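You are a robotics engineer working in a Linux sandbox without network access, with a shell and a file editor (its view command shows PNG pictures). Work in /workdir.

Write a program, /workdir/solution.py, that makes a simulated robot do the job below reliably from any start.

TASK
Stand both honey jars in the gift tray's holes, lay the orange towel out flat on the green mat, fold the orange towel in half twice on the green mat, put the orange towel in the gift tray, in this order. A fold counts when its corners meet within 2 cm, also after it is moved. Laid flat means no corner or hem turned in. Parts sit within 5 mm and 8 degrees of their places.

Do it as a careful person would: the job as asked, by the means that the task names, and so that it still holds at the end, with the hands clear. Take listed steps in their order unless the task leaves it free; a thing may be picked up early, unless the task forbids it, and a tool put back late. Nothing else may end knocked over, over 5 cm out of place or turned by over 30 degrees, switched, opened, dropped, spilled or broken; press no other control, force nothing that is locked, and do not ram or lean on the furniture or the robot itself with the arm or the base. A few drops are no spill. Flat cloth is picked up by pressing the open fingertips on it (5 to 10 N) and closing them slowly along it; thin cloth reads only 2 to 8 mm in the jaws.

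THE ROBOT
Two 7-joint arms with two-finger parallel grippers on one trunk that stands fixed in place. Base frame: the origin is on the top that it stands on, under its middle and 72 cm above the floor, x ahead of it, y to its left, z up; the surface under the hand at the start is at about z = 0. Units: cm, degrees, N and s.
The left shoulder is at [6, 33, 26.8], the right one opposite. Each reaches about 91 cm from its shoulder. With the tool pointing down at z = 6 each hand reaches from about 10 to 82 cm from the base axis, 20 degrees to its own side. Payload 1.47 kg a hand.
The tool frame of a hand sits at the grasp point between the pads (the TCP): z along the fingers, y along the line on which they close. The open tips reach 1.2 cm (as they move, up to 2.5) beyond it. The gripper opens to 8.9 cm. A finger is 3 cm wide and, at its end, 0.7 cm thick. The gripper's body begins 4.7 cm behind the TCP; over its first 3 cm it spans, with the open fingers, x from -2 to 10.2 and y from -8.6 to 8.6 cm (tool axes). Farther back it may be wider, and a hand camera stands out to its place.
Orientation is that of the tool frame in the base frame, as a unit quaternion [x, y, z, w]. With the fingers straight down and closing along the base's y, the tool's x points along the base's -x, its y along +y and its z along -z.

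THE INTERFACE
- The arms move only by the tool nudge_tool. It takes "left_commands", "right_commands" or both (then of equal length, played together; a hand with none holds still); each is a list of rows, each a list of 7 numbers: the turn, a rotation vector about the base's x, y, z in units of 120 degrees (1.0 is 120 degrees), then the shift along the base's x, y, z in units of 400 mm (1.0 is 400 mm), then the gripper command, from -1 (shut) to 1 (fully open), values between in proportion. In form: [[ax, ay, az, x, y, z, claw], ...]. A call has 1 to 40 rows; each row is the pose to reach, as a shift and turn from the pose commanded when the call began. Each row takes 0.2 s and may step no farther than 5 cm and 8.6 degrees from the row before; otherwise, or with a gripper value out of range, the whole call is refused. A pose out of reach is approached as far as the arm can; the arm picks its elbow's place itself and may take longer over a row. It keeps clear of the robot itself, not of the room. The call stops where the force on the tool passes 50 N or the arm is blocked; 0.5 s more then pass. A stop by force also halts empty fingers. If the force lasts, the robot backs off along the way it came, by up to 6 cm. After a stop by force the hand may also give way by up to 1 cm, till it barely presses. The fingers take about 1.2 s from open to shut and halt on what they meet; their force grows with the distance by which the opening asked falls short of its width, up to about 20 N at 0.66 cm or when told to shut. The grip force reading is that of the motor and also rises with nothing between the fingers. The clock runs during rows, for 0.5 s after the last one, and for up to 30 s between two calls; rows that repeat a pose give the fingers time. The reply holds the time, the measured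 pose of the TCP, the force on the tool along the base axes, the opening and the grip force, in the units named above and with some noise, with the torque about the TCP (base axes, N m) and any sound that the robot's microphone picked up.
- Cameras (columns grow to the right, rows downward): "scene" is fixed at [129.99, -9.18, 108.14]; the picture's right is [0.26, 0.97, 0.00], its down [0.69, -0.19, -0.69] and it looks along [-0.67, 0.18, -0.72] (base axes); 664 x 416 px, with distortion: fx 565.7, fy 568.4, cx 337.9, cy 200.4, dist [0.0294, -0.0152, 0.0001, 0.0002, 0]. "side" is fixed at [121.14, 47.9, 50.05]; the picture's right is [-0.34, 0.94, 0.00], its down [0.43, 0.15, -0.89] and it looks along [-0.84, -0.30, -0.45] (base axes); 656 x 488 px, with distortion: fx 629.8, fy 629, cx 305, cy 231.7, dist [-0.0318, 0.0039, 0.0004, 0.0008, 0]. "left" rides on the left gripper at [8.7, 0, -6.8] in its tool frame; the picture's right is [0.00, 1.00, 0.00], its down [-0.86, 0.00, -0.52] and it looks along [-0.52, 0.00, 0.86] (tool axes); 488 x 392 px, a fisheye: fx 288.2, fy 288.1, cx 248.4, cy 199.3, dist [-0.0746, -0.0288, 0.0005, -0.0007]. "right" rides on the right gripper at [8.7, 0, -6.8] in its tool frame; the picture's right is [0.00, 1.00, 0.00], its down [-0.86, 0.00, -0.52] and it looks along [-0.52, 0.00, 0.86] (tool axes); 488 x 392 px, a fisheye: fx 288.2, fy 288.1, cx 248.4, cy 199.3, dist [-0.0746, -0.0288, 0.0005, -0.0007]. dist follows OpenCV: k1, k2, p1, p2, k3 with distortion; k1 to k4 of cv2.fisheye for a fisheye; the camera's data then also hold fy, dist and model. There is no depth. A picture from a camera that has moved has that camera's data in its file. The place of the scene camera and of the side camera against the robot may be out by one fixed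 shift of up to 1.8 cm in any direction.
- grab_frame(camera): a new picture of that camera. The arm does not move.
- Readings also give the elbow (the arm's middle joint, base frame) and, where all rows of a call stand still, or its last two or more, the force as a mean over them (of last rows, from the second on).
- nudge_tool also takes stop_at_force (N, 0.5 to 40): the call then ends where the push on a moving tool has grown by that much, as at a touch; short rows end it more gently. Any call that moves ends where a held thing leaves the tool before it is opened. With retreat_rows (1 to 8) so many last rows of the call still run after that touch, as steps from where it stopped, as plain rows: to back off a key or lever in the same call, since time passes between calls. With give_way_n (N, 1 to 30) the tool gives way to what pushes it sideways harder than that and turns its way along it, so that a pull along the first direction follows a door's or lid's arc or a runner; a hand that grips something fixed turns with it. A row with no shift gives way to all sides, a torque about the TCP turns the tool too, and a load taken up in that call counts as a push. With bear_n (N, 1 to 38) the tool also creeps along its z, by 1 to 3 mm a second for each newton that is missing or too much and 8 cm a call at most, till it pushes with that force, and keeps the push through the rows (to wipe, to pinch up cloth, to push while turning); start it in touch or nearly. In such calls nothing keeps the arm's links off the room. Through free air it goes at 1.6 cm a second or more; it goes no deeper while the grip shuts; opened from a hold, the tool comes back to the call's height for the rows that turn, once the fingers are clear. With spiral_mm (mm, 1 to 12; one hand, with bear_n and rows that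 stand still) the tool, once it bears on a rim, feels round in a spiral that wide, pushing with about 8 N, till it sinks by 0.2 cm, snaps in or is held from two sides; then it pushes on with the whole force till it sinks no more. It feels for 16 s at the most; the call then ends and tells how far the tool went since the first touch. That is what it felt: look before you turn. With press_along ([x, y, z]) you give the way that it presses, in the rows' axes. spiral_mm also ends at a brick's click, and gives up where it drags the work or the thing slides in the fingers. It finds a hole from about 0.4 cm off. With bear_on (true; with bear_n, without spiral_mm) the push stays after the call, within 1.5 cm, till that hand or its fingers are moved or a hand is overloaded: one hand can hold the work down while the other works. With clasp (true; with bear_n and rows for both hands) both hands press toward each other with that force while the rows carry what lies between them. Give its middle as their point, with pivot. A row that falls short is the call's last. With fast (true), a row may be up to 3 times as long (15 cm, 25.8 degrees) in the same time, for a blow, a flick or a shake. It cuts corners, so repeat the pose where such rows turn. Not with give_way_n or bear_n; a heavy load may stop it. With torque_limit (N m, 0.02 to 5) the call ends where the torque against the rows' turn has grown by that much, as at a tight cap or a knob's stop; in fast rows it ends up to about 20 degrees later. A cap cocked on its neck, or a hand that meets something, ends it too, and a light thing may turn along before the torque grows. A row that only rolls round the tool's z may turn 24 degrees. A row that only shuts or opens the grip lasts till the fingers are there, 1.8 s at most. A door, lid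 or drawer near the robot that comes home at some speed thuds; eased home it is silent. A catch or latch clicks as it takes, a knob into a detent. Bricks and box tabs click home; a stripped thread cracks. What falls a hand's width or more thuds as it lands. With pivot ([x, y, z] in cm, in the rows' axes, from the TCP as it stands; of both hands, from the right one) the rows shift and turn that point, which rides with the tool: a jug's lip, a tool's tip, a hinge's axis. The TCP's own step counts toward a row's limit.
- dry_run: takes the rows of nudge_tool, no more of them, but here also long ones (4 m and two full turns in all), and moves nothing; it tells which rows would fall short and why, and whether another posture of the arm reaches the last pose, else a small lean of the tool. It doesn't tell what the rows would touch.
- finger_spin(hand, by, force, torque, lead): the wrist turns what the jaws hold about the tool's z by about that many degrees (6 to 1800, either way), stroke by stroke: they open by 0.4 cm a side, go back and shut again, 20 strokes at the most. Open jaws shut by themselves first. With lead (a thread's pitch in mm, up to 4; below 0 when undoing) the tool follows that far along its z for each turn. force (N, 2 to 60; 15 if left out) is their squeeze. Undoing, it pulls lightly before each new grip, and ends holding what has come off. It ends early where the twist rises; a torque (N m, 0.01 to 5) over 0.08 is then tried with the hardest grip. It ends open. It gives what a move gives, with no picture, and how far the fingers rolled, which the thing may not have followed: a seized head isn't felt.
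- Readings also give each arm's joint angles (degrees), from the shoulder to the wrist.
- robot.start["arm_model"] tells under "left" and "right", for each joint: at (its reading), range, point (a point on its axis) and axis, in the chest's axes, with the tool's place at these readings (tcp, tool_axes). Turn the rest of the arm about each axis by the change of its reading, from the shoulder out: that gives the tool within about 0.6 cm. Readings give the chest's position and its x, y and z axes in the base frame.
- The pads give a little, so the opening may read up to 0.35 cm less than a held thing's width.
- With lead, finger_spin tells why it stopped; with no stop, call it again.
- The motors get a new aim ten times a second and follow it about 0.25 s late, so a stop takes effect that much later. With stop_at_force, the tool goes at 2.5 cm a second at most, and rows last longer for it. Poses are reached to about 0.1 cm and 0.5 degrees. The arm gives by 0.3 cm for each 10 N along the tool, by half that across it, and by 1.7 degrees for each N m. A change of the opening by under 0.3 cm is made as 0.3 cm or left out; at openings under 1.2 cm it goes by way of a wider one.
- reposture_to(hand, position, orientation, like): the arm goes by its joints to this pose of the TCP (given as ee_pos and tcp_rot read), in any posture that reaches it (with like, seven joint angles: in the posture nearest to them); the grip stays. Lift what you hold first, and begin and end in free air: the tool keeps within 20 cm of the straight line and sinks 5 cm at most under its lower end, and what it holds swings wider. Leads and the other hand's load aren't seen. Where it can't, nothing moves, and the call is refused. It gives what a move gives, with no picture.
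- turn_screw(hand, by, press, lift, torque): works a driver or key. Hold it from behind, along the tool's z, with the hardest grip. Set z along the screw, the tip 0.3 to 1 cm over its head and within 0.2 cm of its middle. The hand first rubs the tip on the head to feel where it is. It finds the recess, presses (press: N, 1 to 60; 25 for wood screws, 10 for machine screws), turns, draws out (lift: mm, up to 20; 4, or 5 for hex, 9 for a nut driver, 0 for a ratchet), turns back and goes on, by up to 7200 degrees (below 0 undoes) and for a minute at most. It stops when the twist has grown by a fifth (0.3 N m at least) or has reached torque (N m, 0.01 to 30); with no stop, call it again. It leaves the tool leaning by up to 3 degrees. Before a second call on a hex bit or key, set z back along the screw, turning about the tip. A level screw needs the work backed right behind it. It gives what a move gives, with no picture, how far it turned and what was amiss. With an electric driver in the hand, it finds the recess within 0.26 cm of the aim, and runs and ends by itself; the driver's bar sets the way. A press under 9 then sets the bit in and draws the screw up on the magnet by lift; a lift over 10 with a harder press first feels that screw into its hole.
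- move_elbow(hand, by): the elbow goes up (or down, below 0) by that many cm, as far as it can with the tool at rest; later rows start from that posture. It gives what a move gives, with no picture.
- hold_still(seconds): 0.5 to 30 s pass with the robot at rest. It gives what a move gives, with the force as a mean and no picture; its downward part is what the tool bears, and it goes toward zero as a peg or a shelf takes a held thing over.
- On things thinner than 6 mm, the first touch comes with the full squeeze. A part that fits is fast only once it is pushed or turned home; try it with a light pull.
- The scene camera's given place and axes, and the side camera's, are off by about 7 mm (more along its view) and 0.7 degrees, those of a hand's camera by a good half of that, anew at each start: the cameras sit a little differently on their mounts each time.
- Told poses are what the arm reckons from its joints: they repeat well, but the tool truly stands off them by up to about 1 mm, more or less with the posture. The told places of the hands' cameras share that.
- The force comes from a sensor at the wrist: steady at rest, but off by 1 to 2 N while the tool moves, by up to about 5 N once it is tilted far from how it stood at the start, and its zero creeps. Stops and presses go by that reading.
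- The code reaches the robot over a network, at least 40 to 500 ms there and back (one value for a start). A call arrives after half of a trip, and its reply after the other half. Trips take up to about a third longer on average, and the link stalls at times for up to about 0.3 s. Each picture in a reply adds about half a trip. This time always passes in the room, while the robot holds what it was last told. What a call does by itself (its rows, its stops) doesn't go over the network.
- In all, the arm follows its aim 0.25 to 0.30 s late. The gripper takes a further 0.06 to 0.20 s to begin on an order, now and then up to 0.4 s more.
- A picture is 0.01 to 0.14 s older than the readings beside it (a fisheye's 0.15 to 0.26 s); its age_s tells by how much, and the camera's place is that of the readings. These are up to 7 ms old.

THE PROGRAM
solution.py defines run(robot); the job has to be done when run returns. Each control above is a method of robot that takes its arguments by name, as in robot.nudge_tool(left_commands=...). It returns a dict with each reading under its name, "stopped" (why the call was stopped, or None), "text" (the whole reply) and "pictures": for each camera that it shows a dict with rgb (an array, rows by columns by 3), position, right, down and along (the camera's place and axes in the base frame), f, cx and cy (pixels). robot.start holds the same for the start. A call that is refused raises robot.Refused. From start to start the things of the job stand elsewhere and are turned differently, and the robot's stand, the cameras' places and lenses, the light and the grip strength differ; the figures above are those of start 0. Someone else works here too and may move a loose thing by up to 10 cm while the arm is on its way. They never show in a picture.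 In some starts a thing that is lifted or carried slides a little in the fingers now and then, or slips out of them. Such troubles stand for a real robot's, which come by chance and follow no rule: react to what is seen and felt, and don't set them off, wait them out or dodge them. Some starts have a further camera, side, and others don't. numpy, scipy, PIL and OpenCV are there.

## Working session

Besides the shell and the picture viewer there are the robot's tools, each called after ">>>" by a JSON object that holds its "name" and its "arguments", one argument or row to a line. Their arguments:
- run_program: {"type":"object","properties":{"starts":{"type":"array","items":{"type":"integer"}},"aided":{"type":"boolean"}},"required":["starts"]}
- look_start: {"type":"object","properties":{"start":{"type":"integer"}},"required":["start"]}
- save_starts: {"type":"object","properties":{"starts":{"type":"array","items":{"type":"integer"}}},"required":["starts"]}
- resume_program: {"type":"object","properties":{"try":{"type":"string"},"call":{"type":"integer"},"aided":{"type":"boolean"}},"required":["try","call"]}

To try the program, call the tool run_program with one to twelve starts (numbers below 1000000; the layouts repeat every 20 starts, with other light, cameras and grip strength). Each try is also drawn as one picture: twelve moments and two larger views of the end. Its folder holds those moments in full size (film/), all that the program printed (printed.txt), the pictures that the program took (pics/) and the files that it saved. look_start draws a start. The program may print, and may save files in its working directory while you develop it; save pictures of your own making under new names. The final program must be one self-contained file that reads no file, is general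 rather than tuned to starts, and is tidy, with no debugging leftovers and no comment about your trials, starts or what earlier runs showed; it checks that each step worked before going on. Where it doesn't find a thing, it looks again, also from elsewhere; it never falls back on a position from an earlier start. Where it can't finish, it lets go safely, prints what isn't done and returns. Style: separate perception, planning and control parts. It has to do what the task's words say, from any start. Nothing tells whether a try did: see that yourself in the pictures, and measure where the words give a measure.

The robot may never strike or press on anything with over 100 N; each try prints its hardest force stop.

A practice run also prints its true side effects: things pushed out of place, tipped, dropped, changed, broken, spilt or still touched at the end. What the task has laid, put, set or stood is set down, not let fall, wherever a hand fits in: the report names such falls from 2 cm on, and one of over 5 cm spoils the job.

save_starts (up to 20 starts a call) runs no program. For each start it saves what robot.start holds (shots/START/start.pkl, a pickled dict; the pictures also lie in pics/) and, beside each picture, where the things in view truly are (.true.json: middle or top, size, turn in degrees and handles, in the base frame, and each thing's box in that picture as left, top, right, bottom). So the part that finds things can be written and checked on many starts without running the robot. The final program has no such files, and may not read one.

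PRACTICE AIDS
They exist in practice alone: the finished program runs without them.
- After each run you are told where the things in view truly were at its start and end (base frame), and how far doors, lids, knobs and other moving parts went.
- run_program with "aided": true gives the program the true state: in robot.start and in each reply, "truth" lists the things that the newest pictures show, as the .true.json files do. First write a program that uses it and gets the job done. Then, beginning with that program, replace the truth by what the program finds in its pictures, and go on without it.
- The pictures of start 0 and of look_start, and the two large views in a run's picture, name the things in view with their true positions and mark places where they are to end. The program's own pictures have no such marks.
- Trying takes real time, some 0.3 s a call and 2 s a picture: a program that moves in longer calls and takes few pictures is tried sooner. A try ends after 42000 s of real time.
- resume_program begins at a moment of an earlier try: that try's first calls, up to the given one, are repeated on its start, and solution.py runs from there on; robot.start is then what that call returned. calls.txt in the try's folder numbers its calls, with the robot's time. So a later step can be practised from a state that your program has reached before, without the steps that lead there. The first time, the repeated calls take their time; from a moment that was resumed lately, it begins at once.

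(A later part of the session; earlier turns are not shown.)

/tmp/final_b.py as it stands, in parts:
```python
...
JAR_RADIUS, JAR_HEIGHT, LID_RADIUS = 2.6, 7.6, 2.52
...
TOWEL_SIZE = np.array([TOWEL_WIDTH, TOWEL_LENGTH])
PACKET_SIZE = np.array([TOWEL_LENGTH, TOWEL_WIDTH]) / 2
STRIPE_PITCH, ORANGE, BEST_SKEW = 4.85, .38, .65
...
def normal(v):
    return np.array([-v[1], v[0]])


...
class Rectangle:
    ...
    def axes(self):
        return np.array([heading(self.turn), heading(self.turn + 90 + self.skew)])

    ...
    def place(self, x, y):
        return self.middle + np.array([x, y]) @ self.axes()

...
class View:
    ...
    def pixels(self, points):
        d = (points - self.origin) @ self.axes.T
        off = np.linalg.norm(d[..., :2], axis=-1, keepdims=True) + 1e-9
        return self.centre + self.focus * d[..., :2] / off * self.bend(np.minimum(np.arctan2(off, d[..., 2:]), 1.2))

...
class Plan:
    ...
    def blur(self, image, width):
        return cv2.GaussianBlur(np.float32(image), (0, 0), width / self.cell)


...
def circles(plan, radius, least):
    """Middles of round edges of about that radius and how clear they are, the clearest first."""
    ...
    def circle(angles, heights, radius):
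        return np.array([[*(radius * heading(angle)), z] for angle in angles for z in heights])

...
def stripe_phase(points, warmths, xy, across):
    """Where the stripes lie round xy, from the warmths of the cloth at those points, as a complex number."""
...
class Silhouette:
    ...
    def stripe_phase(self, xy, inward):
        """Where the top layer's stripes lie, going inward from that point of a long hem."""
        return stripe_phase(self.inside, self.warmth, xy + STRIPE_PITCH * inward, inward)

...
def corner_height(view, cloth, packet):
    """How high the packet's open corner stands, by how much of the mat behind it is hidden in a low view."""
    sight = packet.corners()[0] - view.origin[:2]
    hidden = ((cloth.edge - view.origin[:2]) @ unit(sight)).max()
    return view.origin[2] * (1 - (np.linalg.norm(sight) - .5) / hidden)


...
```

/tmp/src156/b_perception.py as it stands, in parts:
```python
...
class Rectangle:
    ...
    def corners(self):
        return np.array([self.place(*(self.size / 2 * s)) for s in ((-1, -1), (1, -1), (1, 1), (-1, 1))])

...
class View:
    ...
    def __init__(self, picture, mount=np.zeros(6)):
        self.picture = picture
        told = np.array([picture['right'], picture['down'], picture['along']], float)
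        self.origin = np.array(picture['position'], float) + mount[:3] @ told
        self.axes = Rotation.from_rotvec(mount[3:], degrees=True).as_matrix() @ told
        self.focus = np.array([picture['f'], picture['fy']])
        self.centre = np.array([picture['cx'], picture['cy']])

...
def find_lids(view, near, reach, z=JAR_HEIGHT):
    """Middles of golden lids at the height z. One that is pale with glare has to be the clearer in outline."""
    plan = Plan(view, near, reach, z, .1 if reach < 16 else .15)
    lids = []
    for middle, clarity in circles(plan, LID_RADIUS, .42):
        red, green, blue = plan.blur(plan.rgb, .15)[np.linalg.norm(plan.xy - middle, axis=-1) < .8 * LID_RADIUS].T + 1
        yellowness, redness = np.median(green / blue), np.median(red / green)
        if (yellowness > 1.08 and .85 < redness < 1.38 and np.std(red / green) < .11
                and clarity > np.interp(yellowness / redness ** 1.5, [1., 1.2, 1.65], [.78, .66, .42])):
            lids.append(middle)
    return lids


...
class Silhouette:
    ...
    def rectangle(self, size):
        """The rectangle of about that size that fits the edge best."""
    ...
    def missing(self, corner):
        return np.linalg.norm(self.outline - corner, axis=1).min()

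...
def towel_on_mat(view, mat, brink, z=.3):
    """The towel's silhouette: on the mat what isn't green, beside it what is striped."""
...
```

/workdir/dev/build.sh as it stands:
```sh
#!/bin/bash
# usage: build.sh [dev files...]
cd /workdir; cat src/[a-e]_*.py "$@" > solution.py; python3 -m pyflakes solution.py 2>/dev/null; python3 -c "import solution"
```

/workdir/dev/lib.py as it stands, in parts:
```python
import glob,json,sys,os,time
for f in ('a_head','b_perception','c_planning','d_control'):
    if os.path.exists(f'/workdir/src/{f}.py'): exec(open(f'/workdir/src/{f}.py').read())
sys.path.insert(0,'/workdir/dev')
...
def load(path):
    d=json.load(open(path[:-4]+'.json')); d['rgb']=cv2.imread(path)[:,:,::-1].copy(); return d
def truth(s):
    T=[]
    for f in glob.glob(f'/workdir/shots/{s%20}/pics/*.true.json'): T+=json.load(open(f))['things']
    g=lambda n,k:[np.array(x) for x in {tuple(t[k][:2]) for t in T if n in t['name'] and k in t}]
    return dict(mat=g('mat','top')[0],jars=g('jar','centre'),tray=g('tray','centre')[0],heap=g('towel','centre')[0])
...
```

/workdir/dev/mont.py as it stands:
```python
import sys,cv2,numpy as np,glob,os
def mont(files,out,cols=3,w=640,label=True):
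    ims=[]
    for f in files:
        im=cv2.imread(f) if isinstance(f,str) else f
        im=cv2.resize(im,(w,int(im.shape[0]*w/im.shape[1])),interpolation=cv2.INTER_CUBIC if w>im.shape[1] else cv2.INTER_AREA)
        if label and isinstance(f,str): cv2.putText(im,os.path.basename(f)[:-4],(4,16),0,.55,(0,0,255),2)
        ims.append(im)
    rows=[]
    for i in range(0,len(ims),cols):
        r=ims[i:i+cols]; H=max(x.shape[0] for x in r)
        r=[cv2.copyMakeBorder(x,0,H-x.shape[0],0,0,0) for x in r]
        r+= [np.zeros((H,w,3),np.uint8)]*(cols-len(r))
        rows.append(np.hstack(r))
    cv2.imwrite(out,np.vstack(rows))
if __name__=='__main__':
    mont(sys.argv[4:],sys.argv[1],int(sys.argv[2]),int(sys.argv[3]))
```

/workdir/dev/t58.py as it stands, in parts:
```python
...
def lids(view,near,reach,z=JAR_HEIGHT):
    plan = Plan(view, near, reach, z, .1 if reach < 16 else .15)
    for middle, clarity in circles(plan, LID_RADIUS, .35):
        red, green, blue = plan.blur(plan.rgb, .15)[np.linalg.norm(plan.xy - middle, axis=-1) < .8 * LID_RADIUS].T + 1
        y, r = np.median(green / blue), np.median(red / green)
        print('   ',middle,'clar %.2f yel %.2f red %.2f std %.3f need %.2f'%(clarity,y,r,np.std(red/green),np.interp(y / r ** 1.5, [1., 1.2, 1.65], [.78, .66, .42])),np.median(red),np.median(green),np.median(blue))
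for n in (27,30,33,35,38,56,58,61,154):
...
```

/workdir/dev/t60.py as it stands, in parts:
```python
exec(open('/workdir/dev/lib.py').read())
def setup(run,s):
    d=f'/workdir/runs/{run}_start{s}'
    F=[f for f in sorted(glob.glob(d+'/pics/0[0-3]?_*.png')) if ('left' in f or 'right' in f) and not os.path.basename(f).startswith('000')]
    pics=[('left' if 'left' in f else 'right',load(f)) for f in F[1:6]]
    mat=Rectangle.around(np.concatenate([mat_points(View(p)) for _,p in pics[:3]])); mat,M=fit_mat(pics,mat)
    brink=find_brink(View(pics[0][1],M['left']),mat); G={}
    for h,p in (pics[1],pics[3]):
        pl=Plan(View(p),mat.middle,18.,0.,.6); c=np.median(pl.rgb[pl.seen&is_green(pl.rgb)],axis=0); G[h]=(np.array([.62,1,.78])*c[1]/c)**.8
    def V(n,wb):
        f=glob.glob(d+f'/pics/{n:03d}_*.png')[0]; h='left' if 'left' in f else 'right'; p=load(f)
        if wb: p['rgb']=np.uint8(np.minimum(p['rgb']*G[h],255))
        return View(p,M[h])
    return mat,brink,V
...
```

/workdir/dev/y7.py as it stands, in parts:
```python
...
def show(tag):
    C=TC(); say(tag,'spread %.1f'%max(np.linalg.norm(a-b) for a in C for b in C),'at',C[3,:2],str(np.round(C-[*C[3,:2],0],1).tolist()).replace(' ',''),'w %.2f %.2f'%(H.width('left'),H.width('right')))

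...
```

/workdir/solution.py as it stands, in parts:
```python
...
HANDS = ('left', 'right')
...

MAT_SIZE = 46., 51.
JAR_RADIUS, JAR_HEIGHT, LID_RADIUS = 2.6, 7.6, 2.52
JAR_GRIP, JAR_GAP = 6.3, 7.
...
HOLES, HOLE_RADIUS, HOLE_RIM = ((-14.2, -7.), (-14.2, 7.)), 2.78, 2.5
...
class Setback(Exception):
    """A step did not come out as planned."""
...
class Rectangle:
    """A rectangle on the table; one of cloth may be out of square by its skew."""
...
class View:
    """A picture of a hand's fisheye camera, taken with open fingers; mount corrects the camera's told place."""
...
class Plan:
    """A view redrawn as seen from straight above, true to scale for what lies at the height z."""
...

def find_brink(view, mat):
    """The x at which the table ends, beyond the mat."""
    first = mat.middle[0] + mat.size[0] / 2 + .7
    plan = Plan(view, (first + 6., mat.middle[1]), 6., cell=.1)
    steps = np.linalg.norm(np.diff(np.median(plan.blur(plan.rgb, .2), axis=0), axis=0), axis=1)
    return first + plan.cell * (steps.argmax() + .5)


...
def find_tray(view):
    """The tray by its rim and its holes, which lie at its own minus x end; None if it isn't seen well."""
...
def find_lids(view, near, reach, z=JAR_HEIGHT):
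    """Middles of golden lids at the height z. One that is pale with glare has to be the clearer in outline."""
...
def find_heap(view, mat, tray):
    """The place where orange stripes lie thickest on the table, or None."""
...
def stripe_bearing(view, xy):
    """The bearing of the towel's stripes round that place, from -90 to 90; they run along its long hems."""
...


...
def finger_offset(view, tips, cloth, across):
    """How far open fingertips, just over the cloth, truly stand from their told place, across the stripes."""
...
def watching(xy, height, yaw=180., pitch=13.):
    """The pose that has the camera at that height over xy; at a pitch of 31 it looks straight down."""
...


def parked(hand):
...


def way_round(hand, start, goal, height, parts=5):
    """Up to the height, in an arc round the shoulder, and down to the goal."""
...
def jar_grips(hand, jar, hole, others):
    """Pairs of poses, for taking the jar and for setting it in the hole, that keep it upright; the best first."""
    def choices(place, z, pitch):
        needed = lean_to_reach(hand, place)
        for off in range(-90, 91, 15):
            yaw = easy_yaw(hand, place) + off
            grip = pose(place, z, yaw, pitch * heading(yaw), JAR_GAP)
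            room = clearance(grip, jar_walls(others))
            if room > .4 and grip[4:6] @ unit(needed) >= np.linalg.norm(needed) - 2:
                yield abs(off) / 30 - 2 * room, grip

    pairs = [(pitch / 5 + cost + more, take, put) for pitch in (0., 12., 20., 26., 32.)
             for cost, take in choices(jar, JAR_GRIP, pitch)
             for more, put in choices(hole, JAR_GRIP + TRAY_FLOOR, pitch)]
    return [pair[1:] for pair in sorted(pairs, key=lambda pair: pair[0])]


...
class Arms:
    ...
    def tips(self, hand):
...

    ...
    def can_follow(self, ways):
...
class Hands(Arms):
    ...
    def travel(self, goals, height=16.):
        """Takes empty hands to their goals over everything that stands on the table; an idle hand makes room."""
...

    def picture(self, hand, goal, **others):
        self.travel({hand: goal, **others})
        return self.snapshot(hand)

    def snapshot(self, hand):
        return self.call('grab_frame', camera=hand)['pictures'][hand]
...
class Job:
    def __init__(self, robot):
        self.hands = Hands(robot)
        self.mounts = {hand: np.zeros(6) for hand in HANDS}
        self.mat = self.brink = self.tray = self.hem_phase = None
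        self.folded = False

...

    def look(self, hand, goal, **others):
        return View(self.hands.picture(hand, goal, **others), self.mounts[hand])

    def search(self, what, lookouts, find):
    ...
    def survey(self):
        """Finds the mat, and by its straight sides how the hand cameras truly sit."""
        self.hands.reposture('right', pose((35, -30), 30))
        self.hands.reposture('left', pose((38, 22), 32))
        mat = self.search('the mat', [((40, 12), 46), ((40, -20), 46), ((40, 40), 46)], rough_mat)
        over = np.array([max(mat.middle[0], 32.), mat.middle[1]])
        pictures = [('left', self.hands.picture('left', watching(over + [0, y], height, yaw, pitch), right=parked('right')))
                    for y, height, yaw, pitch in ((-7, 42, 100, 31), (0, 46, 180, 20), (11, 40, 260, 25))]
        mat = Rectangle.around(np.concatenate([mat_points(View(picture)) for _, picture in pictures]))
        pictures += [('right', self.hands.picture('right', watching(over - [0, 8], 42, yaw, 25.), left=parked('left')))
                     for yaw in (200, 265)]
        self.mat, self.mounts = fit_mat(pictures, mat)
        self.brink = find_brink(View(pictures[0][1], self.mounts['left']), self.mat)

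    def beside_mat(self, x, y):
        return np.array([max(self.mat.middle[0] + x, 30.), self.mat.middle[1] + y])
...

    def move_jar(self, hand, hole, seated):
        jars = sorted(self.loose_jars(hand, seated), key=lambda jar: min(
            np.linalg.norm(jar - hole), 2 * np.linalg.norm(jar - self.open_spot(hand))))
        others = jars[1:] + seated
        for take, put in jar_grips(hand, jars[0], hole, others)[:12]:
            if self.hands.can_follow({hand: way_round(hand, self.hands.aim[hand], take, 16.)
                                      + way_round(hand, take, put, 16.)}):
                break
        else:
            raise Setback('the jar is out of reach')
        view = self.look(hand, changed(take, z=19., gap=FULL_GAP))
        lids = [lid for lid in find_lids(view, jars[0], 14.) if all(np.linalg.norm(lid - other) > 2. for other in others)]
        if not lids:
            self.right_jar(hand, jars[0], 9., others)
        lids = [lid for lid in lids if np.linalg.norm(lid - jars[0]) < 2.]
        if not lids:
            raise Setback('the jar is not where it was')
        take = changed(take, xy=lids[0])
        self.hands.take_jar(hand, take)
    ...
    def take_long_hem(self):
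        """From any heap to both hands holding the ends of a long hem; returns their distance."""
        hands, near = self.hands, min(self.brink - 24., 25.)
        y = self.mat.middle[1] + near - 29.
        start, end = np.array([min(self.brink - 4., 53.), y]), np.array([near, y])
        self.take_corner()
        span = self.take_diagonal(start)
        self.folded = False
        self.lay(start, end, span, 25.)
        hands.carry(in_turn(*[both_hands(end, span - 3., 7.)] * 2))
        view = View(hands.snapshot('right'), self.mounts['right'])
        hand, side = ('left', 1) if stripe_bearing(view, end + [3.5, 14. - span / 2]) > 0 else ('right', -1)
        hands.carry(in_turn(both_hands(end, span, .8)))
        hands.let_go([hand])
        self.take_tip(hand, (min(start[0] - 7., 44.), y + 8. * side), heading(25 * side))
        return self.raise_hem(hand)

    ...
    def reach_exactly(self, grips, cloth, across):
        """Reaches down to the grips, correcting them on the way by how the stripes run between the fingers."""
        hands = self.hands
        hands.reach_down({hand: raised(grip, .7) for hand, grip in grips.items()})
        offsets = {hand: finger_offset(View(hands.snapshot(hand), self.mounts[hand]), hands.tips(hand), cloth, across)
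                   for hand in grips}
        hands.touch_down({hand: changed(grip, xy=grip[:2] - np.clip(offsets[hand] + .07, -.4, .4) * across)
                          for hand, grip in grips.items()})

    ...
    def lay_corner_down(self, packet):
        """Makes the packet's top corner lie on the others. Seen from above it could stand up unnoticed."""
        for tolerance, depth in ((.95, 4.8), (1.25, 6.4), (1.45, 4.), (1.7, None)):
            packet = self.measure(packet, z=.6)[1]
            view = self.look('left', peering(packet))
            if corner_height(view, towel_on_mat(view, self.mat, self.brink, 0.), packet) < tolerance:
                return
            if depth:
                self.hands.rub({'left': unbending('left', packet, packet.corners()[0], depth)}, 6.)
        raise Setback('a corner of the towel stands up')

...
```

View /workdir/dev/m.png

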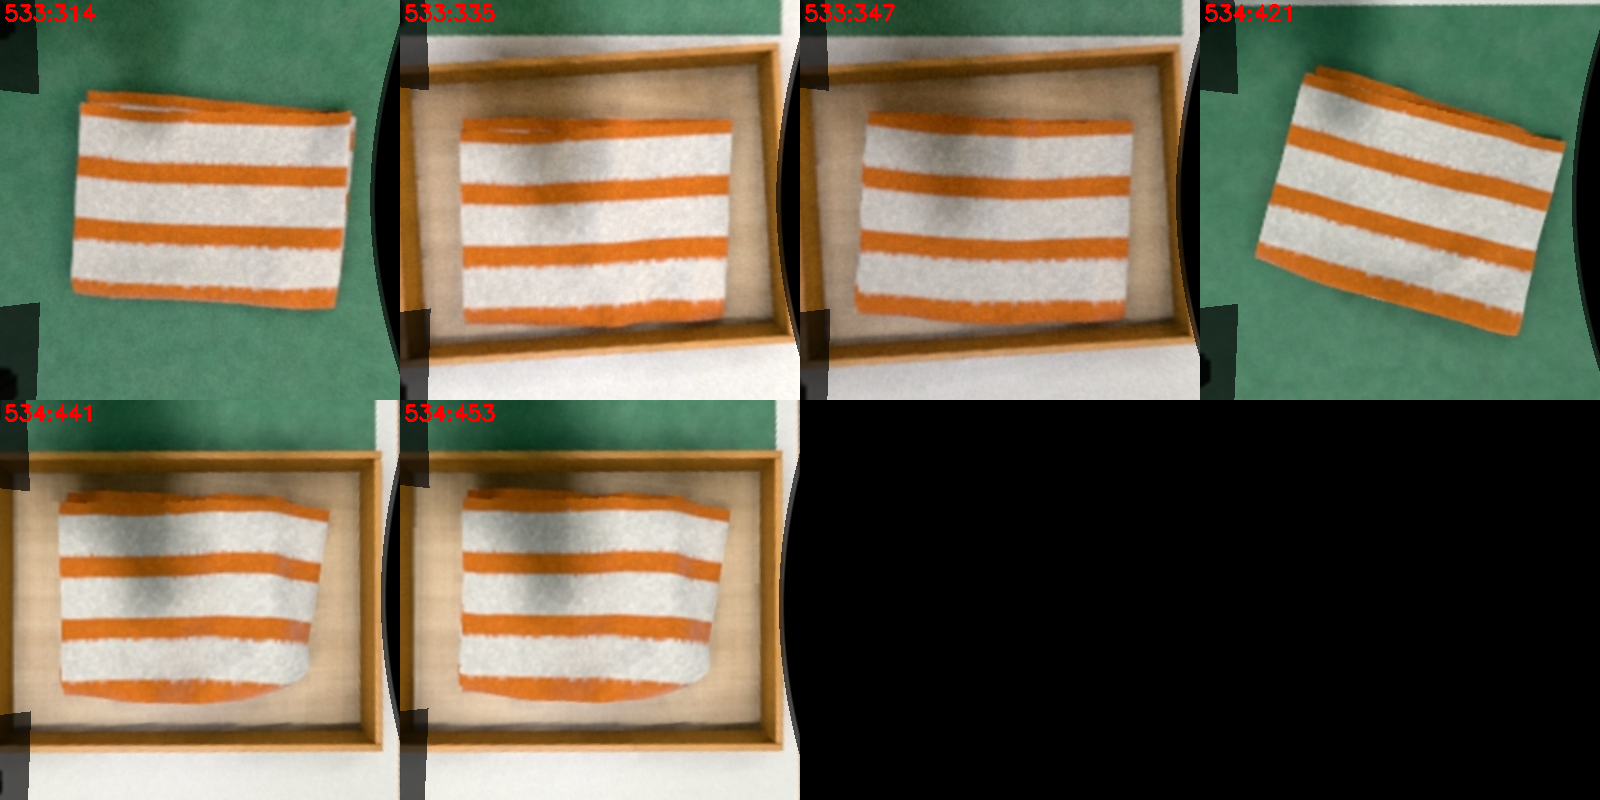

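```bash
cd /workdir; cp -r src /tmp/src161; cat > /tmp/e1.py <<'E'
def sub(f,a,b,n=1):
    p=f'/workdir/src/{f}.py'; s=open(p).read(); assert s.count(a)==n,(a,s.count(a)); open(p,'w').write(s.replace(a,b))
sub('a_head','MAT_SIZE = 46., 51.\n','MAT_SIZE, MAT_COLOUR = (46., 51.), np.array([.63, 1., .77])\n')
sub('b_perception','def find_brink(view, mat):','''def white_balance(view, mat):
    """The gains for red, green and blue that take most of the colour cast out, judged by the mat."""
    plan = Plan(view, mat.middle, 18., cell=.6)
    colour = np.median(plan.rgb[plan.seen], axis=0)
    return (MAT_COLOUR * colour[1] / colour) ** .8


def balanced(picture, gains):
    return {**picture, 'rgb': np.uint8(np.minimum(picture['rgb'] * gains + .5, 255))}


def find_brink(view, mat):''')
sub('e_job','''        self.mat = self.brink''','''        self.gains = {hand: np.ones(3) for hand in HANDS}
        self.mat = self.brink''')
sub('e_job','''    def look(self, hand, goal, **others):
        return View(self.hands.picture(hand, goal, **others), self.mounts[hand])
''','''    def view(self, hand):
        return View(balanced(self.hands.snapshot(hand), self.gains[hand]), self.mounts[hand])

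    def look(self, hand, goal, **others):
        self.hands.travel({hand: goal, **others})
        return self.view(hand)
''')
sub('d_control','''    def picture(self, hand, goal, **others):
        self.travel({hand: goal, **others})
        return self.snapshot(hand)

''','')
sub('e_job','''by its straight sides how the hand cameras truly sit."""''','''by its straight sides and its colour how the hand cameras truly sit and see."""''')
sub('e_job',"""self.hands.picture('left', watching(over + [0, y], height, yaw, pitch), right=parked('right')))""","""self.look('left', watching(over + [0, y], height, yaw, pitch), right=parked('right')).picture)""")
sub('e_job',"""self.hands.picture('right', watching(over - [0, 8], 42, yaw, 25.), left=parked('left')))""","""self.look('right', watching(over - [0, 8], 42, yaw, 25.), left=parked('left')).picture)""")
sub('e_job',"""self.mounts['left']), self.mat)
""","""self.mounts['left']), self.mat)
        self.gains = {hand: white_balance(View(picture), self.mat) for hand, picture in pictures[1::2]}
""")
sub('e_job',"""        view = View(hands.snapshot('right'), self.mounts['right'])
        hand, side = ('left', 1) if stripe_bearing(view, end""","""        hand, side = ('left', 1) if stripe_bearing(self.view('right'), end""")
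sub('e_job',"""finger_offset(View(hands.snapshot(hand), self.mounts[hand]), hands.tips(hand), cloth, across)
                   for hand in grips}""","""finger_offset(self.view(hand), hands.tips(hand), cloth, across) for hand in grips}""")
sub('e_job','''    def move_jar(self, hand, hole, seated):
        jars = sorted(''','''    def choose_jar(self, hand, hole, seated):
        """The handiest jar that can be taken: its place, the places of the others, and the poses for taking and putting it."""
        jars = sorted(''')
sub('e_job','''        others = jars[1:] + seated
        for take, put in jar_grips(hand, jars[0], hole, others)[:12]:
            if self.hands.can_follow({hand: way_round(hand, self.hands.aim[hand], take, 16.)
                                      + way_round(hand, take, put, 16.)}):
                break
        else:
            raise Setback('the jar is out of reach')
''','''        for jar in jars:
            others = [other for other in jars if other is not jar] + seated
            for take, put in jar_grips(hand, jar, hole, others)[:12]:
                if self.hands.can_follow({hand: way_round(hand, self.hands.aim[hand], take, 16.)
                                          + way_round(hand, take, put, 16.)}):
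                    return jar, others, take, put
        raise Setback('no jar is within reach')

    def move_jar(self, hand, hole, seated):
        jar, others, take, put = self.choose_jar(hand, hole, seated)
''')
sub('e_job','jars[0]','jar',3)
sub('c_planning','(0., 12., 20., 26., 32.)','(0., 12., 20., 26., 32., 37.)')
sub('e_job','(1.7, None)','(1.6, None)')
E
python3 /tmp/e1.py && dev/build.sh; grep -n "\.picture(\|snapshot" solution.py; cat > dev/t62.py <<'E'
exec(open('/workdir/dev/t60.py').read().split("if __name__")[0])
T=truth(537); a=np.array([17,28.2])
for h,o in (HOLES,HOLES[::-1]): print(len(jar_grips('left',a,T['tray']+h,[T['tray']+o])))
from multiprocessing import Pool
def one(d):
    s=int(d.split('start')[1]); T=truth(s)
    F=[f for f in sorted(glob.glob(d+'/pics/0*.png')) if ('left' in f or 'right' in f) and not os.path.basename(f).startswith('000')]
    mat=Rectangle(T['mat'],0.,np.array(MAT_SIZE)); G={'left':white_balance(View(load(F[2])),mat),'right':white_balance(View(load(F[4])),mat)}
    V=lambda f:View(balanced(load(f),G['left' if 'left' in f else 'right']))
    tray=find_tray(V(F[6])); v=V(F[8]); out=[s,G['left'],G['right'],tray is not None,len(find_lids(v,v.origin[:2],32.)),len(find_lids(View(load(F[8])),v.origin[:2],32.))]
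    diff=[]
    for f in F[7:26]:
        v=V(f)
        if 'right' in f:
            out+=['heap',find_heap(v,mat,tray),find_heap(View(load(f)),mat,tray)]; break
        if v.origin[2]<30:
            n=[len(find_lids(w,v.origin[:2],15.9,7.85)) for w in (v,View(load(f)))]
            if n[0]!=n[1]: diff.append((os.path.basename(f)[:3],*n))
    return out+diff
with Pool(2) as P:
    for o in P.map(one,sorted(glob.glob('/workdir/runs/161_*'))+sorted(glob.glob('/workdir/runs/156_*'))): print(*o)
E
time python3 dev/t62.py; sed -n 255,275p runs/161_start538/calls.txt | cut -c1-200
```

```text
1048:    def snapshot(self, hand):
1167:        return View(balanced(self.hands.snapshot(hand), self.gains[hand]), self.mounts[hand])
8
104
528 [0.87 1.   1.09] [0.94 1.   1.05] True 2 1 ('030', 2, 0) ('033', 2, 1) ('035', 2, 1) ('038', 1, 0) ('083', 2, 1)
529 [0.9  1.   1.09] [0.95 1.   1.11] True 2 2 ('024', 1, 0) ('047', 1, 0) ('050', 1, 0) ('065', 1, 0)
530 [1.04 1.   0.93] [1.   1.   0.94] True 2 2 ('044', 1, 2) ('068', 1, 2)
531 [1.05 1.   0.95] [1.1  1.   0.99] True 2 2 heap [ 48.47 -12.54] [ 48.47 -12.54] ('042', 1, 2)
532 [0.98 1.   1.02] [0.95 1.   1.04] True 2 2
533 [1.02 1.   0.97] [1.08 1.   0.98] True 2 2 heap [ 47.95 -17.27] [ 47.95 -17.27]
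534 [1.01 1.   0.98] [1.02 1.   1.  ] True 2 2 heap [ 47.99 -11.69] [ 47.99 -11.69]
535 [1.02 1.   1.04] [0.98 1.   1.09] True 3 3 ('045', 1, 2) ('083', 0, 1)
536 [0.96 1.   1.03] [1.02 1.   1.04] True 2 2 heap [ 32.98 -11.63] [ 33.23 -11.38]
537 [0.89 1.   1.1 ] [0.9 1.  1.1] True 2 2 ('091', 1, 0)
538 [0.93 1.   1.07] [0.92 1.   1.09] True 2 2
539 [0.96 1.   1.09] [0.97 1.   1.06] True 3 3
500 [1.03 1.   1.  ] [1.11 1.   0.98] True 2 2 heap [ 52.84 -17.12] [ 52.59 -17.12]
501 [1.04 1.   1.  ] [1.01 1.   0.99] True 3 3 heap [ 48.  -17.1] [ 48.  -17.1]
502 [0.98 1.   0.98] [1.   1.   0.98] True 2 2 heap [ 52.79 -22.5 ] [ 52.79 -22.5 ] ('042', 2, 1)
503 [1.06 1.   0.95] [1.04 1.   0.94] True 2 2 heap [ 52.89 -22.09] [ 52.64 -22.34] ('043', 1, 2)
505 [0.91 1.   1.02] [0.96 1.   0.94] True 2 2 heap [ 50.11 -25.35] [ 50.11 -25.35] ('030', 2, 1) ('063', 1, 0)
507 [1.01 1.   1.  ] [1.14 1.   1.05] True 2 2 heap [ 33.22 -11.8 ] [ 33.22 -11.8 ]
509 [1.02 1.   0.96] [1.03 1.   0.97] True 2 2
511 [0.99 1.   1.08] [1.   1.   1.11] True 2 2 heap [ 47.26 -12.12] [ 47.51 -11.87]
513 [0.98 1.   1.01] [0.96 1.   1.03] True 3 3 heap [ 47.91 -17.41] [ 48.16 -17.16]
514 [0.98 1.   1.  ] [0.99 1.   0.99] True 2 2
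516 [1.   1.   1.04] [1.01 1.   1.05] True 2 2 heap [ 32.46 -11.79] [ 32.46 -11.79]
518 [0.97 1.   1.05] [0.96 1.   1.02] True 3 3 heap [ 48.26 -17.86] [ 48.26 -17.61]
255 629.0 s nudge_tool
256 633.2 s nudge_tool
257 633.2 s grab_frame
258 637.9 s nudge_tool
259 640.6 s nudge_tool
260 640.7 s grab_frame
261 640.8 s grab_frame
262 642.0 s nudge_tool
263 647.2 s nudge_tool
264 653.0 s nudge_tool
265 654.4 s nudge_tool
266 655.7 s nudge_tool
267 658.2 s nudge_tool
268 659.2 s nudge_tool
269 660.5 s nudge_tool
270 661.5 s nudge_tool
271 662.9 s nudge_tool
272 666.1 s nudge_tool
273 670.9 s nudge_tool
274 671.7 s reposture_to
275 672.6 s reposture_to
real	0m39.014s
user	1m6.025s
sys	0m1.958s
```

```bash
cd /workdir; cat > dev/t63.py <<'E'
exec(open('/workdir/dev/lib.py').read())
ims=[]
for run,s,n in ((161,529,24),(161,529,47),(161,529,50),(161,529,65),(161,537,91),(156,505,63),(156,502,42),(161,530,44),(161,530,68),(161,531,42),(161,535,45),(161,535,83),(156,503,43)):
    d=f'/workdir/runs/{run}_start{s}'; T=truth(s)
    F=[f for f in sorted(glob.glob(d+'/pics/0*.png')) if ('left' in f or 'right' in f) and not os.path.basename(f).startswith('000')]
    g=white_balance(View(load(F[2])),Rectangle(T['mat'],0.,np.array(MAT_SIZE))); p=load(glob.glob(d+f'/pics/{n:03d}_*.png')[0])
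    vs=View(balanced(p,g)),View(p); L=[find_lids(v,v.origin[:2],15.9,7.85) for v in vs]
    im=vs[0].picture['rgb'][:,:,::-1].copy()
    for k in (0,1):
        for l in L[k]:
            if all(np.linalg.norm(l-o)>1 for o in L[1-k]):
                cv2.circle(im,tuple(vs[0].pixels(np.r_[l,7.85]).astype(int).tolist()),8,(255,0,0) if k==0 else (0,0,255),3); o=[]
                for v in vs:
                    plan=Plan(v,l,5.,7.85,.1); m,c=circles(plan,LID_RADIUS,.3)[0]
                    red, green, blue = plan.blur(plan.rgb, .15)[np.linalg.norm(plan.xy - m, axis=-1) < .8 * LID_RADIUS].T + 1
                    o.append('clar %.2f yel %.2f red %.2f std %.3f'%(c,np.median(green/blue),np.median(red/green),np.std(red/green)))
                print(s,n,'gained' if k==0 else 'lost',l,o)
    cv2.putText(im,f'{s}:{n}',(4,20),0,.7,(0,0,255),2); ims.append(im)
mont(ims,'/workdir/dev/m.png',5,340)
E
python3 dev/t63.py
```

```text
529 24 gained [21.4  47.48] ['clar 0.70 yel 1.48 red 1.19 std 0.091', 'clar 0.70 yel 1.61 red 1.33 std 0.101']
529 47 gained [21.51 46.1 ] ['clar 0.77 yel 3.93 red 1.36 std 0.066', 'clar 0.77 yel 4.27 red 1.52 std 0.074']
529 50 gained [20.62 48.8 ] ['clar 0.79 yel 6.13 red 1.38 std 0.079', 'clar 0.79 yel 6.54 red 1.53 std 0.089']
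529 65 gained [21.41 47.45] ['clar 0.67 yel 1.55 red 1.20 std 0.093', 'clar 0.67 yel 1.74 red 1.34 std 0.103']
537 91 gained [12.32 46.68] ['clar 0.73 yel 2.82 red 1.37 std 0.079', 'clar 0.73 yel 3.06 red 1.53 std 0.088']
505 63 gained [30.28 35.62] ['clar 0.72 yel 1.35 red 1.09 std 0.046', 'clar 0.72 yel 1.37 red 1.19 std 0.050']
502 42 gained [31.99 38.4 ] ['clar 0.68 yel 2.40 red 1.37 std 0.084', 'clar 0.68 yel 2.33 red 1.40 std 0.086']
530 44 lost [26.55 43.46] ['clar 0.80 yel 2.27 red 1.41 std 0.098', 'clar 0.80 yel 2.10 red 1.36 std 0.094']
530 68 lost [25.59 40.42] ['clar 0.81 yel 2.13 red 1.41 std 0.070', 'clar 0.81 yel 1.98 red 1.35 std 0.068']
531 42 lost [27.12 48.92] ['clar 0.75 yel 3.18 red 1.41 std 0.106', 'clar 0.75 yel 3.01 red 1.34 std 0.101']
535 45 lost [31.88 36.06] ['clar 0.73 yel 1.70 red 1.35 std 0.078', 'clar 0.73 yel 1.77 red 1.32 std 0.077']
535 83 lost [30.46 37.65] ['clar 0.76 yel 1.37 red 1.27 std 0.037', 'clar 0.76 yel 1.44 red 1.24 std 0.037']
503 43 lost [31.91 37.97] ['clar 0.70 yel 2.34 red 1.43 std 0.109', 'clar 0.70 yel 2.22 red 1.35 std 0.103']
```

View /workdir/dev/m.png

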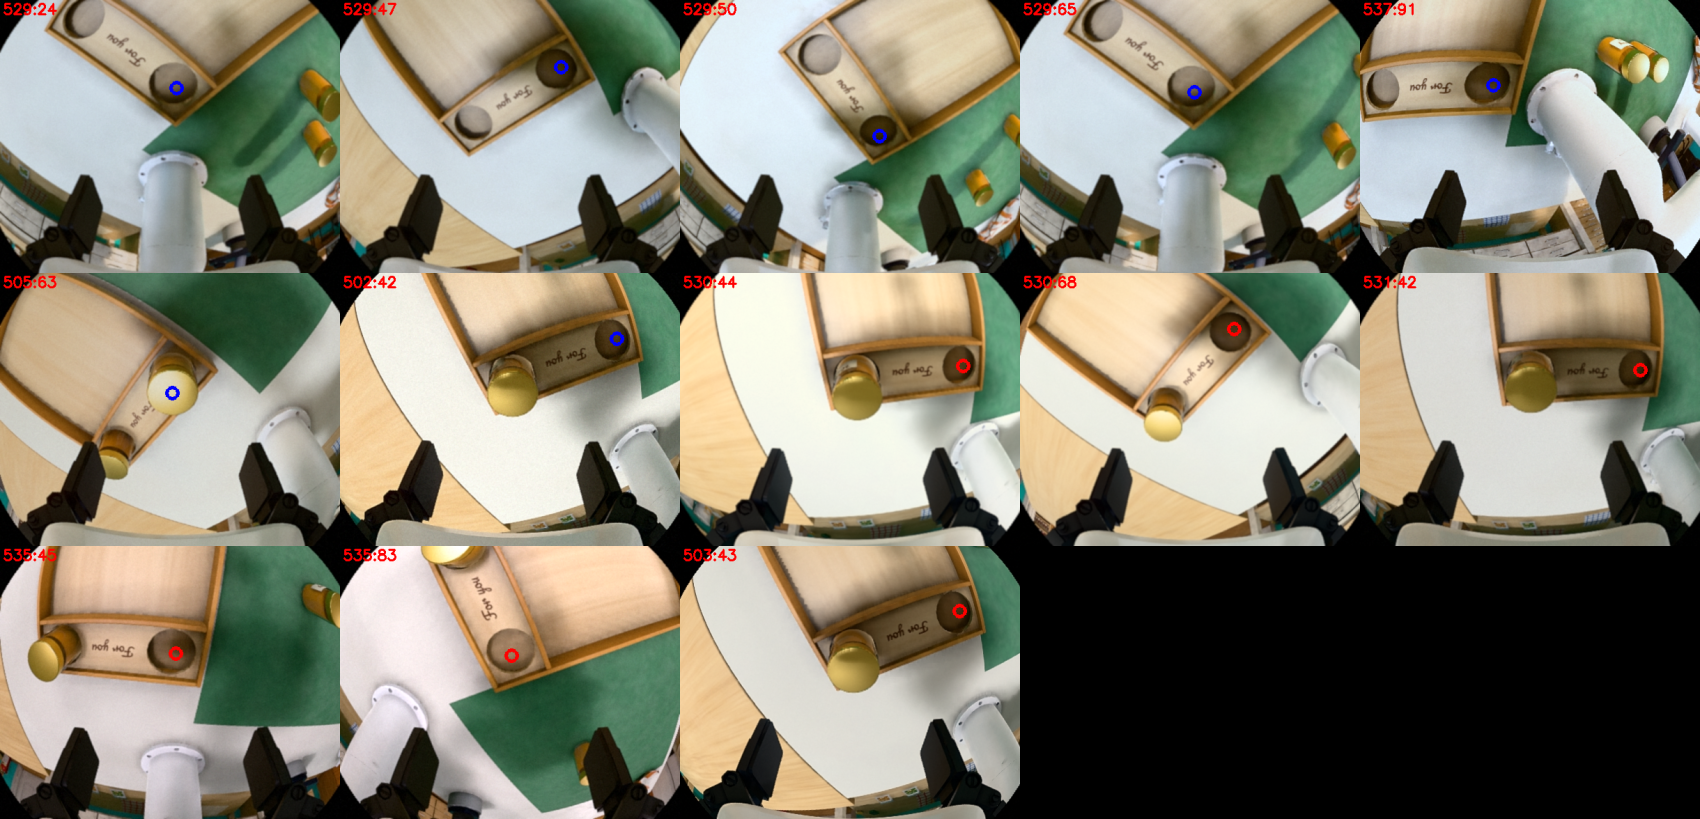

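```bash
cd /workdir; sed -i 's/.85 < redness < 1.38/.85 < redness < 1.34/' src/b_perception.py; cat > dev/t64.py <<'E'
exec(open('/workdir/dev/t60.py').read().split("if __name__")[0])
from multiprocessing import Pool
def one(a):
    run,s=a; mat,brink,V=setup(run,s); out=[]; ims=[]
    J=[(int(os.path.basename(f).split('_')[0]),json.load(open(f))['position'],'left' in f) for f in glob.glob(f'/workdir/runs/{run}_start{s}/pics/*.json') if 'true' not in f]
    J=sorted(j for j in J if j[0]>60); prev=None
    for (n,p,l) in J:
        if not(l and abs(p[2]-46)<.6): prev=None; continue
        try: v=V(n,0); c=towel_on_mat(v,mat,brink); r=c.rectangle(TOWEL_SIZE)
        except Setback: prev=None; continue
        m=np.array([c.missing(k) for k in r.corners()])
        if prev and n-prev[0]>10 and (prev[2][0]>.55 or np.linalg.norm(r.middle-prev[1].middle)>2):
            d=r.middle-prev[1].middle; out.append(f'{s} {prev[0]}->{n} x0 {prev[1].corners()[0][0]:.1f} {prev[1].size} {prev[2]} moved {d} {m}')
            if np.linalg.norm(d)>2:
                for k,w in ((prev[0],prev[3]),(n,v)):
                    im=show(Plan(w,mat.middle+[3,-5],33,.3,.25)); cv2.putText(im,f'{s}:{k}',(4,20),0,.6,(0,0,255),2); ims.append(im)
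        prev=(n,r,m,v)
    return out,ims
with Pool(2) as P: R=P.map(one,[(161,529),(156,516),(156,507),(161,536),(161,539),(156,509),(161,538)],1)
for o,_ in R: print(*o,sep='\n')
mont(sum((i for _,i in R),[])[:24],'/workdir/dev/m.png',8,230)
E
time python3 dev/t64.py
```

```text
529 189->211 x0 19.2 [31.54 42.46] [0.66 0.57 0.34 3.56] moved [ -0.81 -11.87] [1.06 2.96 1.52 0.03]
529 375->390 x0 18.5 [31.7  41.63] [0.88 0.17 0.51 0.74] moved [-0.75  3.06] [0.63 0.58 0.06 0.52]
529 435->457 x0 18.6 [31.56 42.77] [2.66 1.31 0.28 0.76] moved [-2.97 -7.68] [1.91 0.57 1.56 1.18]
529 527->541 x0 19.2 [31.76 41.83] [1.23 0.23 3.28 0.36] moved [ 0.03 -0.16] [0.26 0.3  0.92 0.38]
529 670->684 x0 18.9 [31.74 43.22] [1.84 0.18 0.82 0.55] moved [-0.07 -0.25] [1.9  0.3  0.33 0.56]
529 834->849 x0 18.7 [31.71 38.65] [0.71 0.26 0.04 1.7 ] moved [-0.26  3.77] [0.37 0.55 1.27 0.31]
529 1516->1530 x0 20.7 [28.63 43.16] [0.59 0.19 1.63 0.13] moved [-0.31 -0.39] [0.21 0.25 0.69 0.18]

507 381->397 x0 11.4 [30.19 41.28] [0.58 0.14 1.87 1.88] moved [-0.63 -0.74] [0.33 1.09 1.51 1.67]

539 248->263 x0 18.5 [31.45 38.41] [0.48 0.48 0.3  0.25] moved [-0.24 -2.9 ] [0.48 1.26 0.48 0.17]

538 402->430 x0 25.1 [30.92 41.71] [1.04 0.87 0.64 1.11] moved [-0.53 -0.4 ] [0.27 0.07 0.08 1.53]
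538 930->951 x0 23.2 [31.65 42.96] [2.13 0.69 0.67 0.33] moved [ 0.11 -0.75] [2.11 0.35 0.25 0.47]
538 1023->1039 x0 23.7 [31.31 38.84] [0.18 0.85 0.31 2.47] moved [-0.35 -2.18] [0.11 1.23 0.27 2.17]
538 1197->1214 x0 23.9 [31.53 39.11] [1.   4.4  0.36 0.16] moved [0.05 0.93] [0.93 4.6  0.76 0.55]
538 1214->1228 x0 24.1 [31.13 39.65] [0.93 4.6  0.76 0.55] moved [-0.01 -0.74] [0.22 0.39 0.17 0.4 ]
538 1379->1399 x0 23.4 [31.66 41.69] [0.68 0.77 0.1  3.47] moved [-0.25 -0.37] [2.41 1.17 0.08 3.86]
538 1399->1418 x0 23.2 [30.86 42.67] [2.41 1.17 0.08 3.86] moved [-0.53  2.31] [2.13 0.76 0.12 4.05]
538 1418->1434 x0 22.6 [30.63 42.59] [2.13 0.76 0.12 4.05] moved [-0.46  0.93] [2.32 0.71 0.17 4.07]
538 1724->1739 x0 24.1 [31.65 43.12] [0.99 0.42 1.76 0.2 ] moved [ 0.07 -0.05] [0.64 0.47 1.2  0.2 ]
538 1795->1809 x0 23.1 [31.45 42.3 ] [1.29 0.45 0.31 1.51] moved [-0.01 -0.18] [0.43 0.09 0.45 1.77]
real	0m15.996s
user	0m23.178s
sys	0m1.438s
```

View /workdir/dev/m.png

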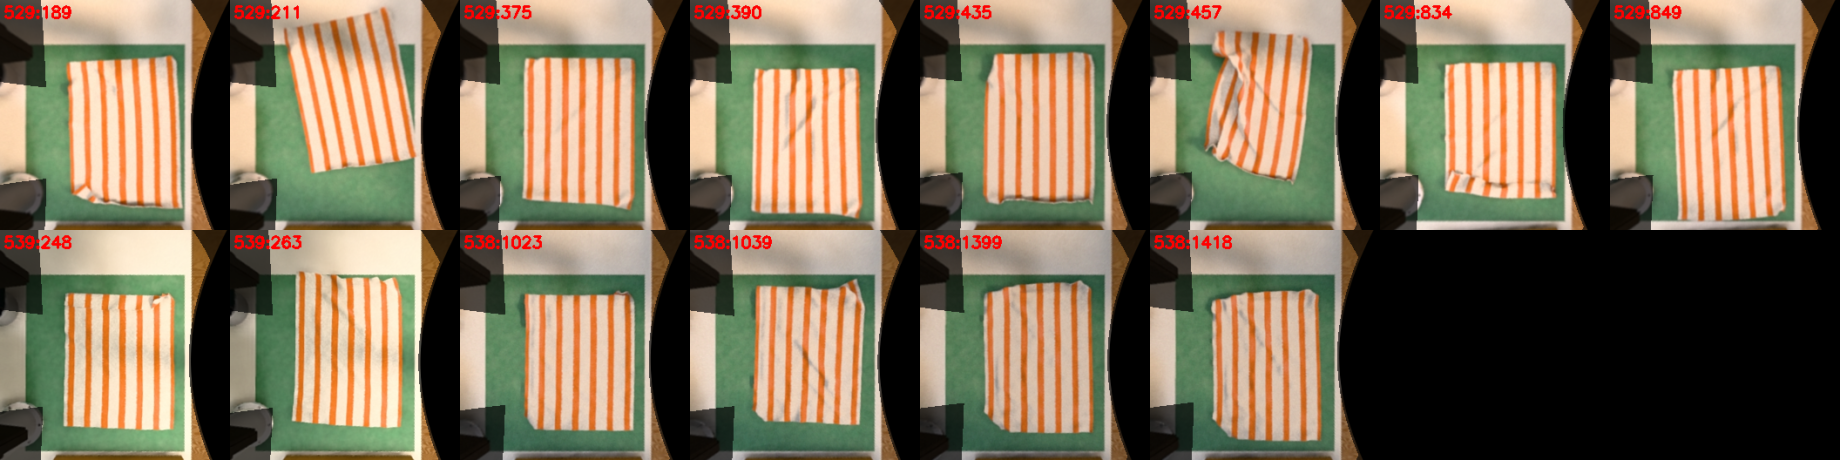

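```bash
cd /workdir; cat > dev/t65.py <<'E'
exec(open('/workdir/dev/t60.py').read().split("if __name__")[0])
from multiprocessing import Pool
def tips(p):
    A=np.array([p['right'],p['down'],p['along']]); a=np.radians(31.2); B=np.array([[0,1,0],[-np.cos(a),0,-np.sin(a)],[-np.sin(a),0,np.cos(a)]])
    return np.array(p['position'])+A.T@B@np.array([-8.7,0,9.3])
def one(a):
    run,s=a; mat,brink,V=setup(run,s); out=[]; ims=[]
    J=[(int(os.path.basename(f).split('_')[0]),json.load(open(f)),'left' in f) for f in glob.glob(f'/workdir/runs/{run}_start{s}/pics/*.json') if 'true' not in f]
    J=sorted((j for j in J if j[0]>60),key=lambda j:j[0]); H=[]
    for i,(n,p,l) in enumerate(J[:-2]):
        if l and p['position'][2]<11.5 and J[i+1][0]==n+1:
            o=[s,n,'FAIL' if J[i+2][1]['position'][2]>35 else 'ok  ']
            for wb in (0,1):
                c=towel_on_mat(V(J[i-1][0],wb),mat,brink,.6); r=c.rectangle(np.array([21.5,31.5])); ac=normal(r.axes()[0])
                o+=[np.array([finger_offset(V(k,wb),tips(q),c,ac) for k,q,_ in J[i:i+2]])]
            o+=[r.size,'stripe',np.array([np.angle(stripe_phase(c.inside,c.warmth,r.place(x,0.),ac))/2/np.pi*STRIPE_PITCH for x in(-9.,9.)])]
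            out.append(' '.join(map(str,o)))
            if s in(529,538,532,530):
                for k in (n,n+1):
                    im=V(k,0).picture['rgb'][130:390,110:390,::-1].copy(); cv2.putText(im,f'{s}:{k} {o[2]}',(4,20),0,.6,(255,0,0),2); ims.append(im)
        elif l and p['position'][2]<11.5:
            r=towel_on_mat(V(J[i-1][0],1),mat,brink,.6).rectangle(PACKET_SIZE); v=V(n,1); H.append((n,round(float(corner_height(v,towel_on_mat(v,mat,brink,0.),r)),2)))
    return out+[f'   {s} heights {H}'],ims
with Pool(2) as P: R=P.map(one,[(161,s) for s in(529,538,530,531,532,533,534,535,536,539)]+[(156,505),(156,507),(156,514)],1)
for o,_ in R: print(*o,sep='\n')
mont(sum((i for _,i in R),[])[:24],'/workdir/dev/m.png',8,230)
E
time python3 dev/t65.py
```

```text
529 894 FAIL [0.3  0.16] [0.28 0.16] [21.54 31.56] stripe [-0.8  -0.73]
529 1046 ok   [0.12 0.13] [0.13 0.13] [21.57 31.95] stripe [0.88 0.73]
529 1351 ok   [0.19 0.18] [0.18 0.18] [21.53 31.8 ] stripe [0.89 0.72]
   529 heights [(1084, 0.99), (1092, 0.73), (1389, 0.35)]
538 306 FAIL [0.14 0.12] [0.1  0.12] [21.35 31.87] stripe [0.73 0.53]
538 526 FAIL [0.23 0.13] [0.21 0.13] [21.43 31.72] stripe [0.84 0.85]
538 671 ok   [0.7  0.26] [0.7  0.26] [21.2  31.56] stripe [-0.83 -0.96]
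538 1860 ok   [0.29 0.07] [0.18 0.07] [21.41 31.76] stripe [-0.87 -0.87]
   538 heights [(709, 1.51), (718, 1.49), (727, 1.25), (1897, 1.11), (1906, 0.98)]
530 241 ok   [0.01 0.03] [0.01 0.03] [21.44 31.98] stripe [0.71 0.62]
   530 heights [(282, 0.87)]
531 379 ok   [-0.2  -0.08] [-0.2  -0.07] [21.46 31.67] stripe [0.92 0.87]
   531 heights [(418, 1.04), (426, 0.85)]
532 234 ok   [0.11 0.02] [0.11 0.02] [21.4  31.74] stripe [0.8  0.65]
   532 heights [(276, 0.77)]
533 226 ok   [0.01 0.12] [0.01 0.12] [21.49 31.96] stripe [0.87 0.61]
   533 heights [(267, 1.47), (277, 1.5), (287, 1.48), (295, 1.44)]
534 321 ok   [-0.31 -0.19] [-0.3  -0.19] [21.35 31.67] stripe [0.83 0.68]
   534 heights [(360, 1.0), (370, 0.68)]
535 307 ok   [0.14 0.15] [0.14 0.15] [21.45 31.75] stripe [-0.86 -0.99]
   535 heights [(347, 0.51)]
536 509 ok   [0.07 0.1 ] [0.07 0.09] [21.38 31.81] stripe [0.75 0.64]
   536 heights [(548, 1.41), (557, 1.19)]
539 316 ok   [-0.07  0.04] [-0.07  0.04] [21.38 31.6 ] stripe [-0.75 -0.82]
   539 heights [(356, 1.28), (364, 0.79)]
505 341 ok   [-0.15 -0.01] [-0.15 -0.01] [21.45 31.75] stripe [-0.8  -0.93]
   505 heights [(381, 1.36), (390, 1.26)]
507 582 FAIL [-0.03  0.07] [-0.03  0.07] [21.42 31.67] stripe [0.92 0.83]
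507 856 ok   [-0.    0.09] [-0.    0.09] [21.51 31.58] stripe [0.9  0.92]
   507 heights [(895, 0.67)]
514 318 ok   [0.02 0.05] [0.01 0.05] [21.39 31.58] stripe [-0.84 -0.79]
   514 heights [(357, 0.99)]
real	0m11.611s
user	0m20.845s
sys	0m0.650s
```

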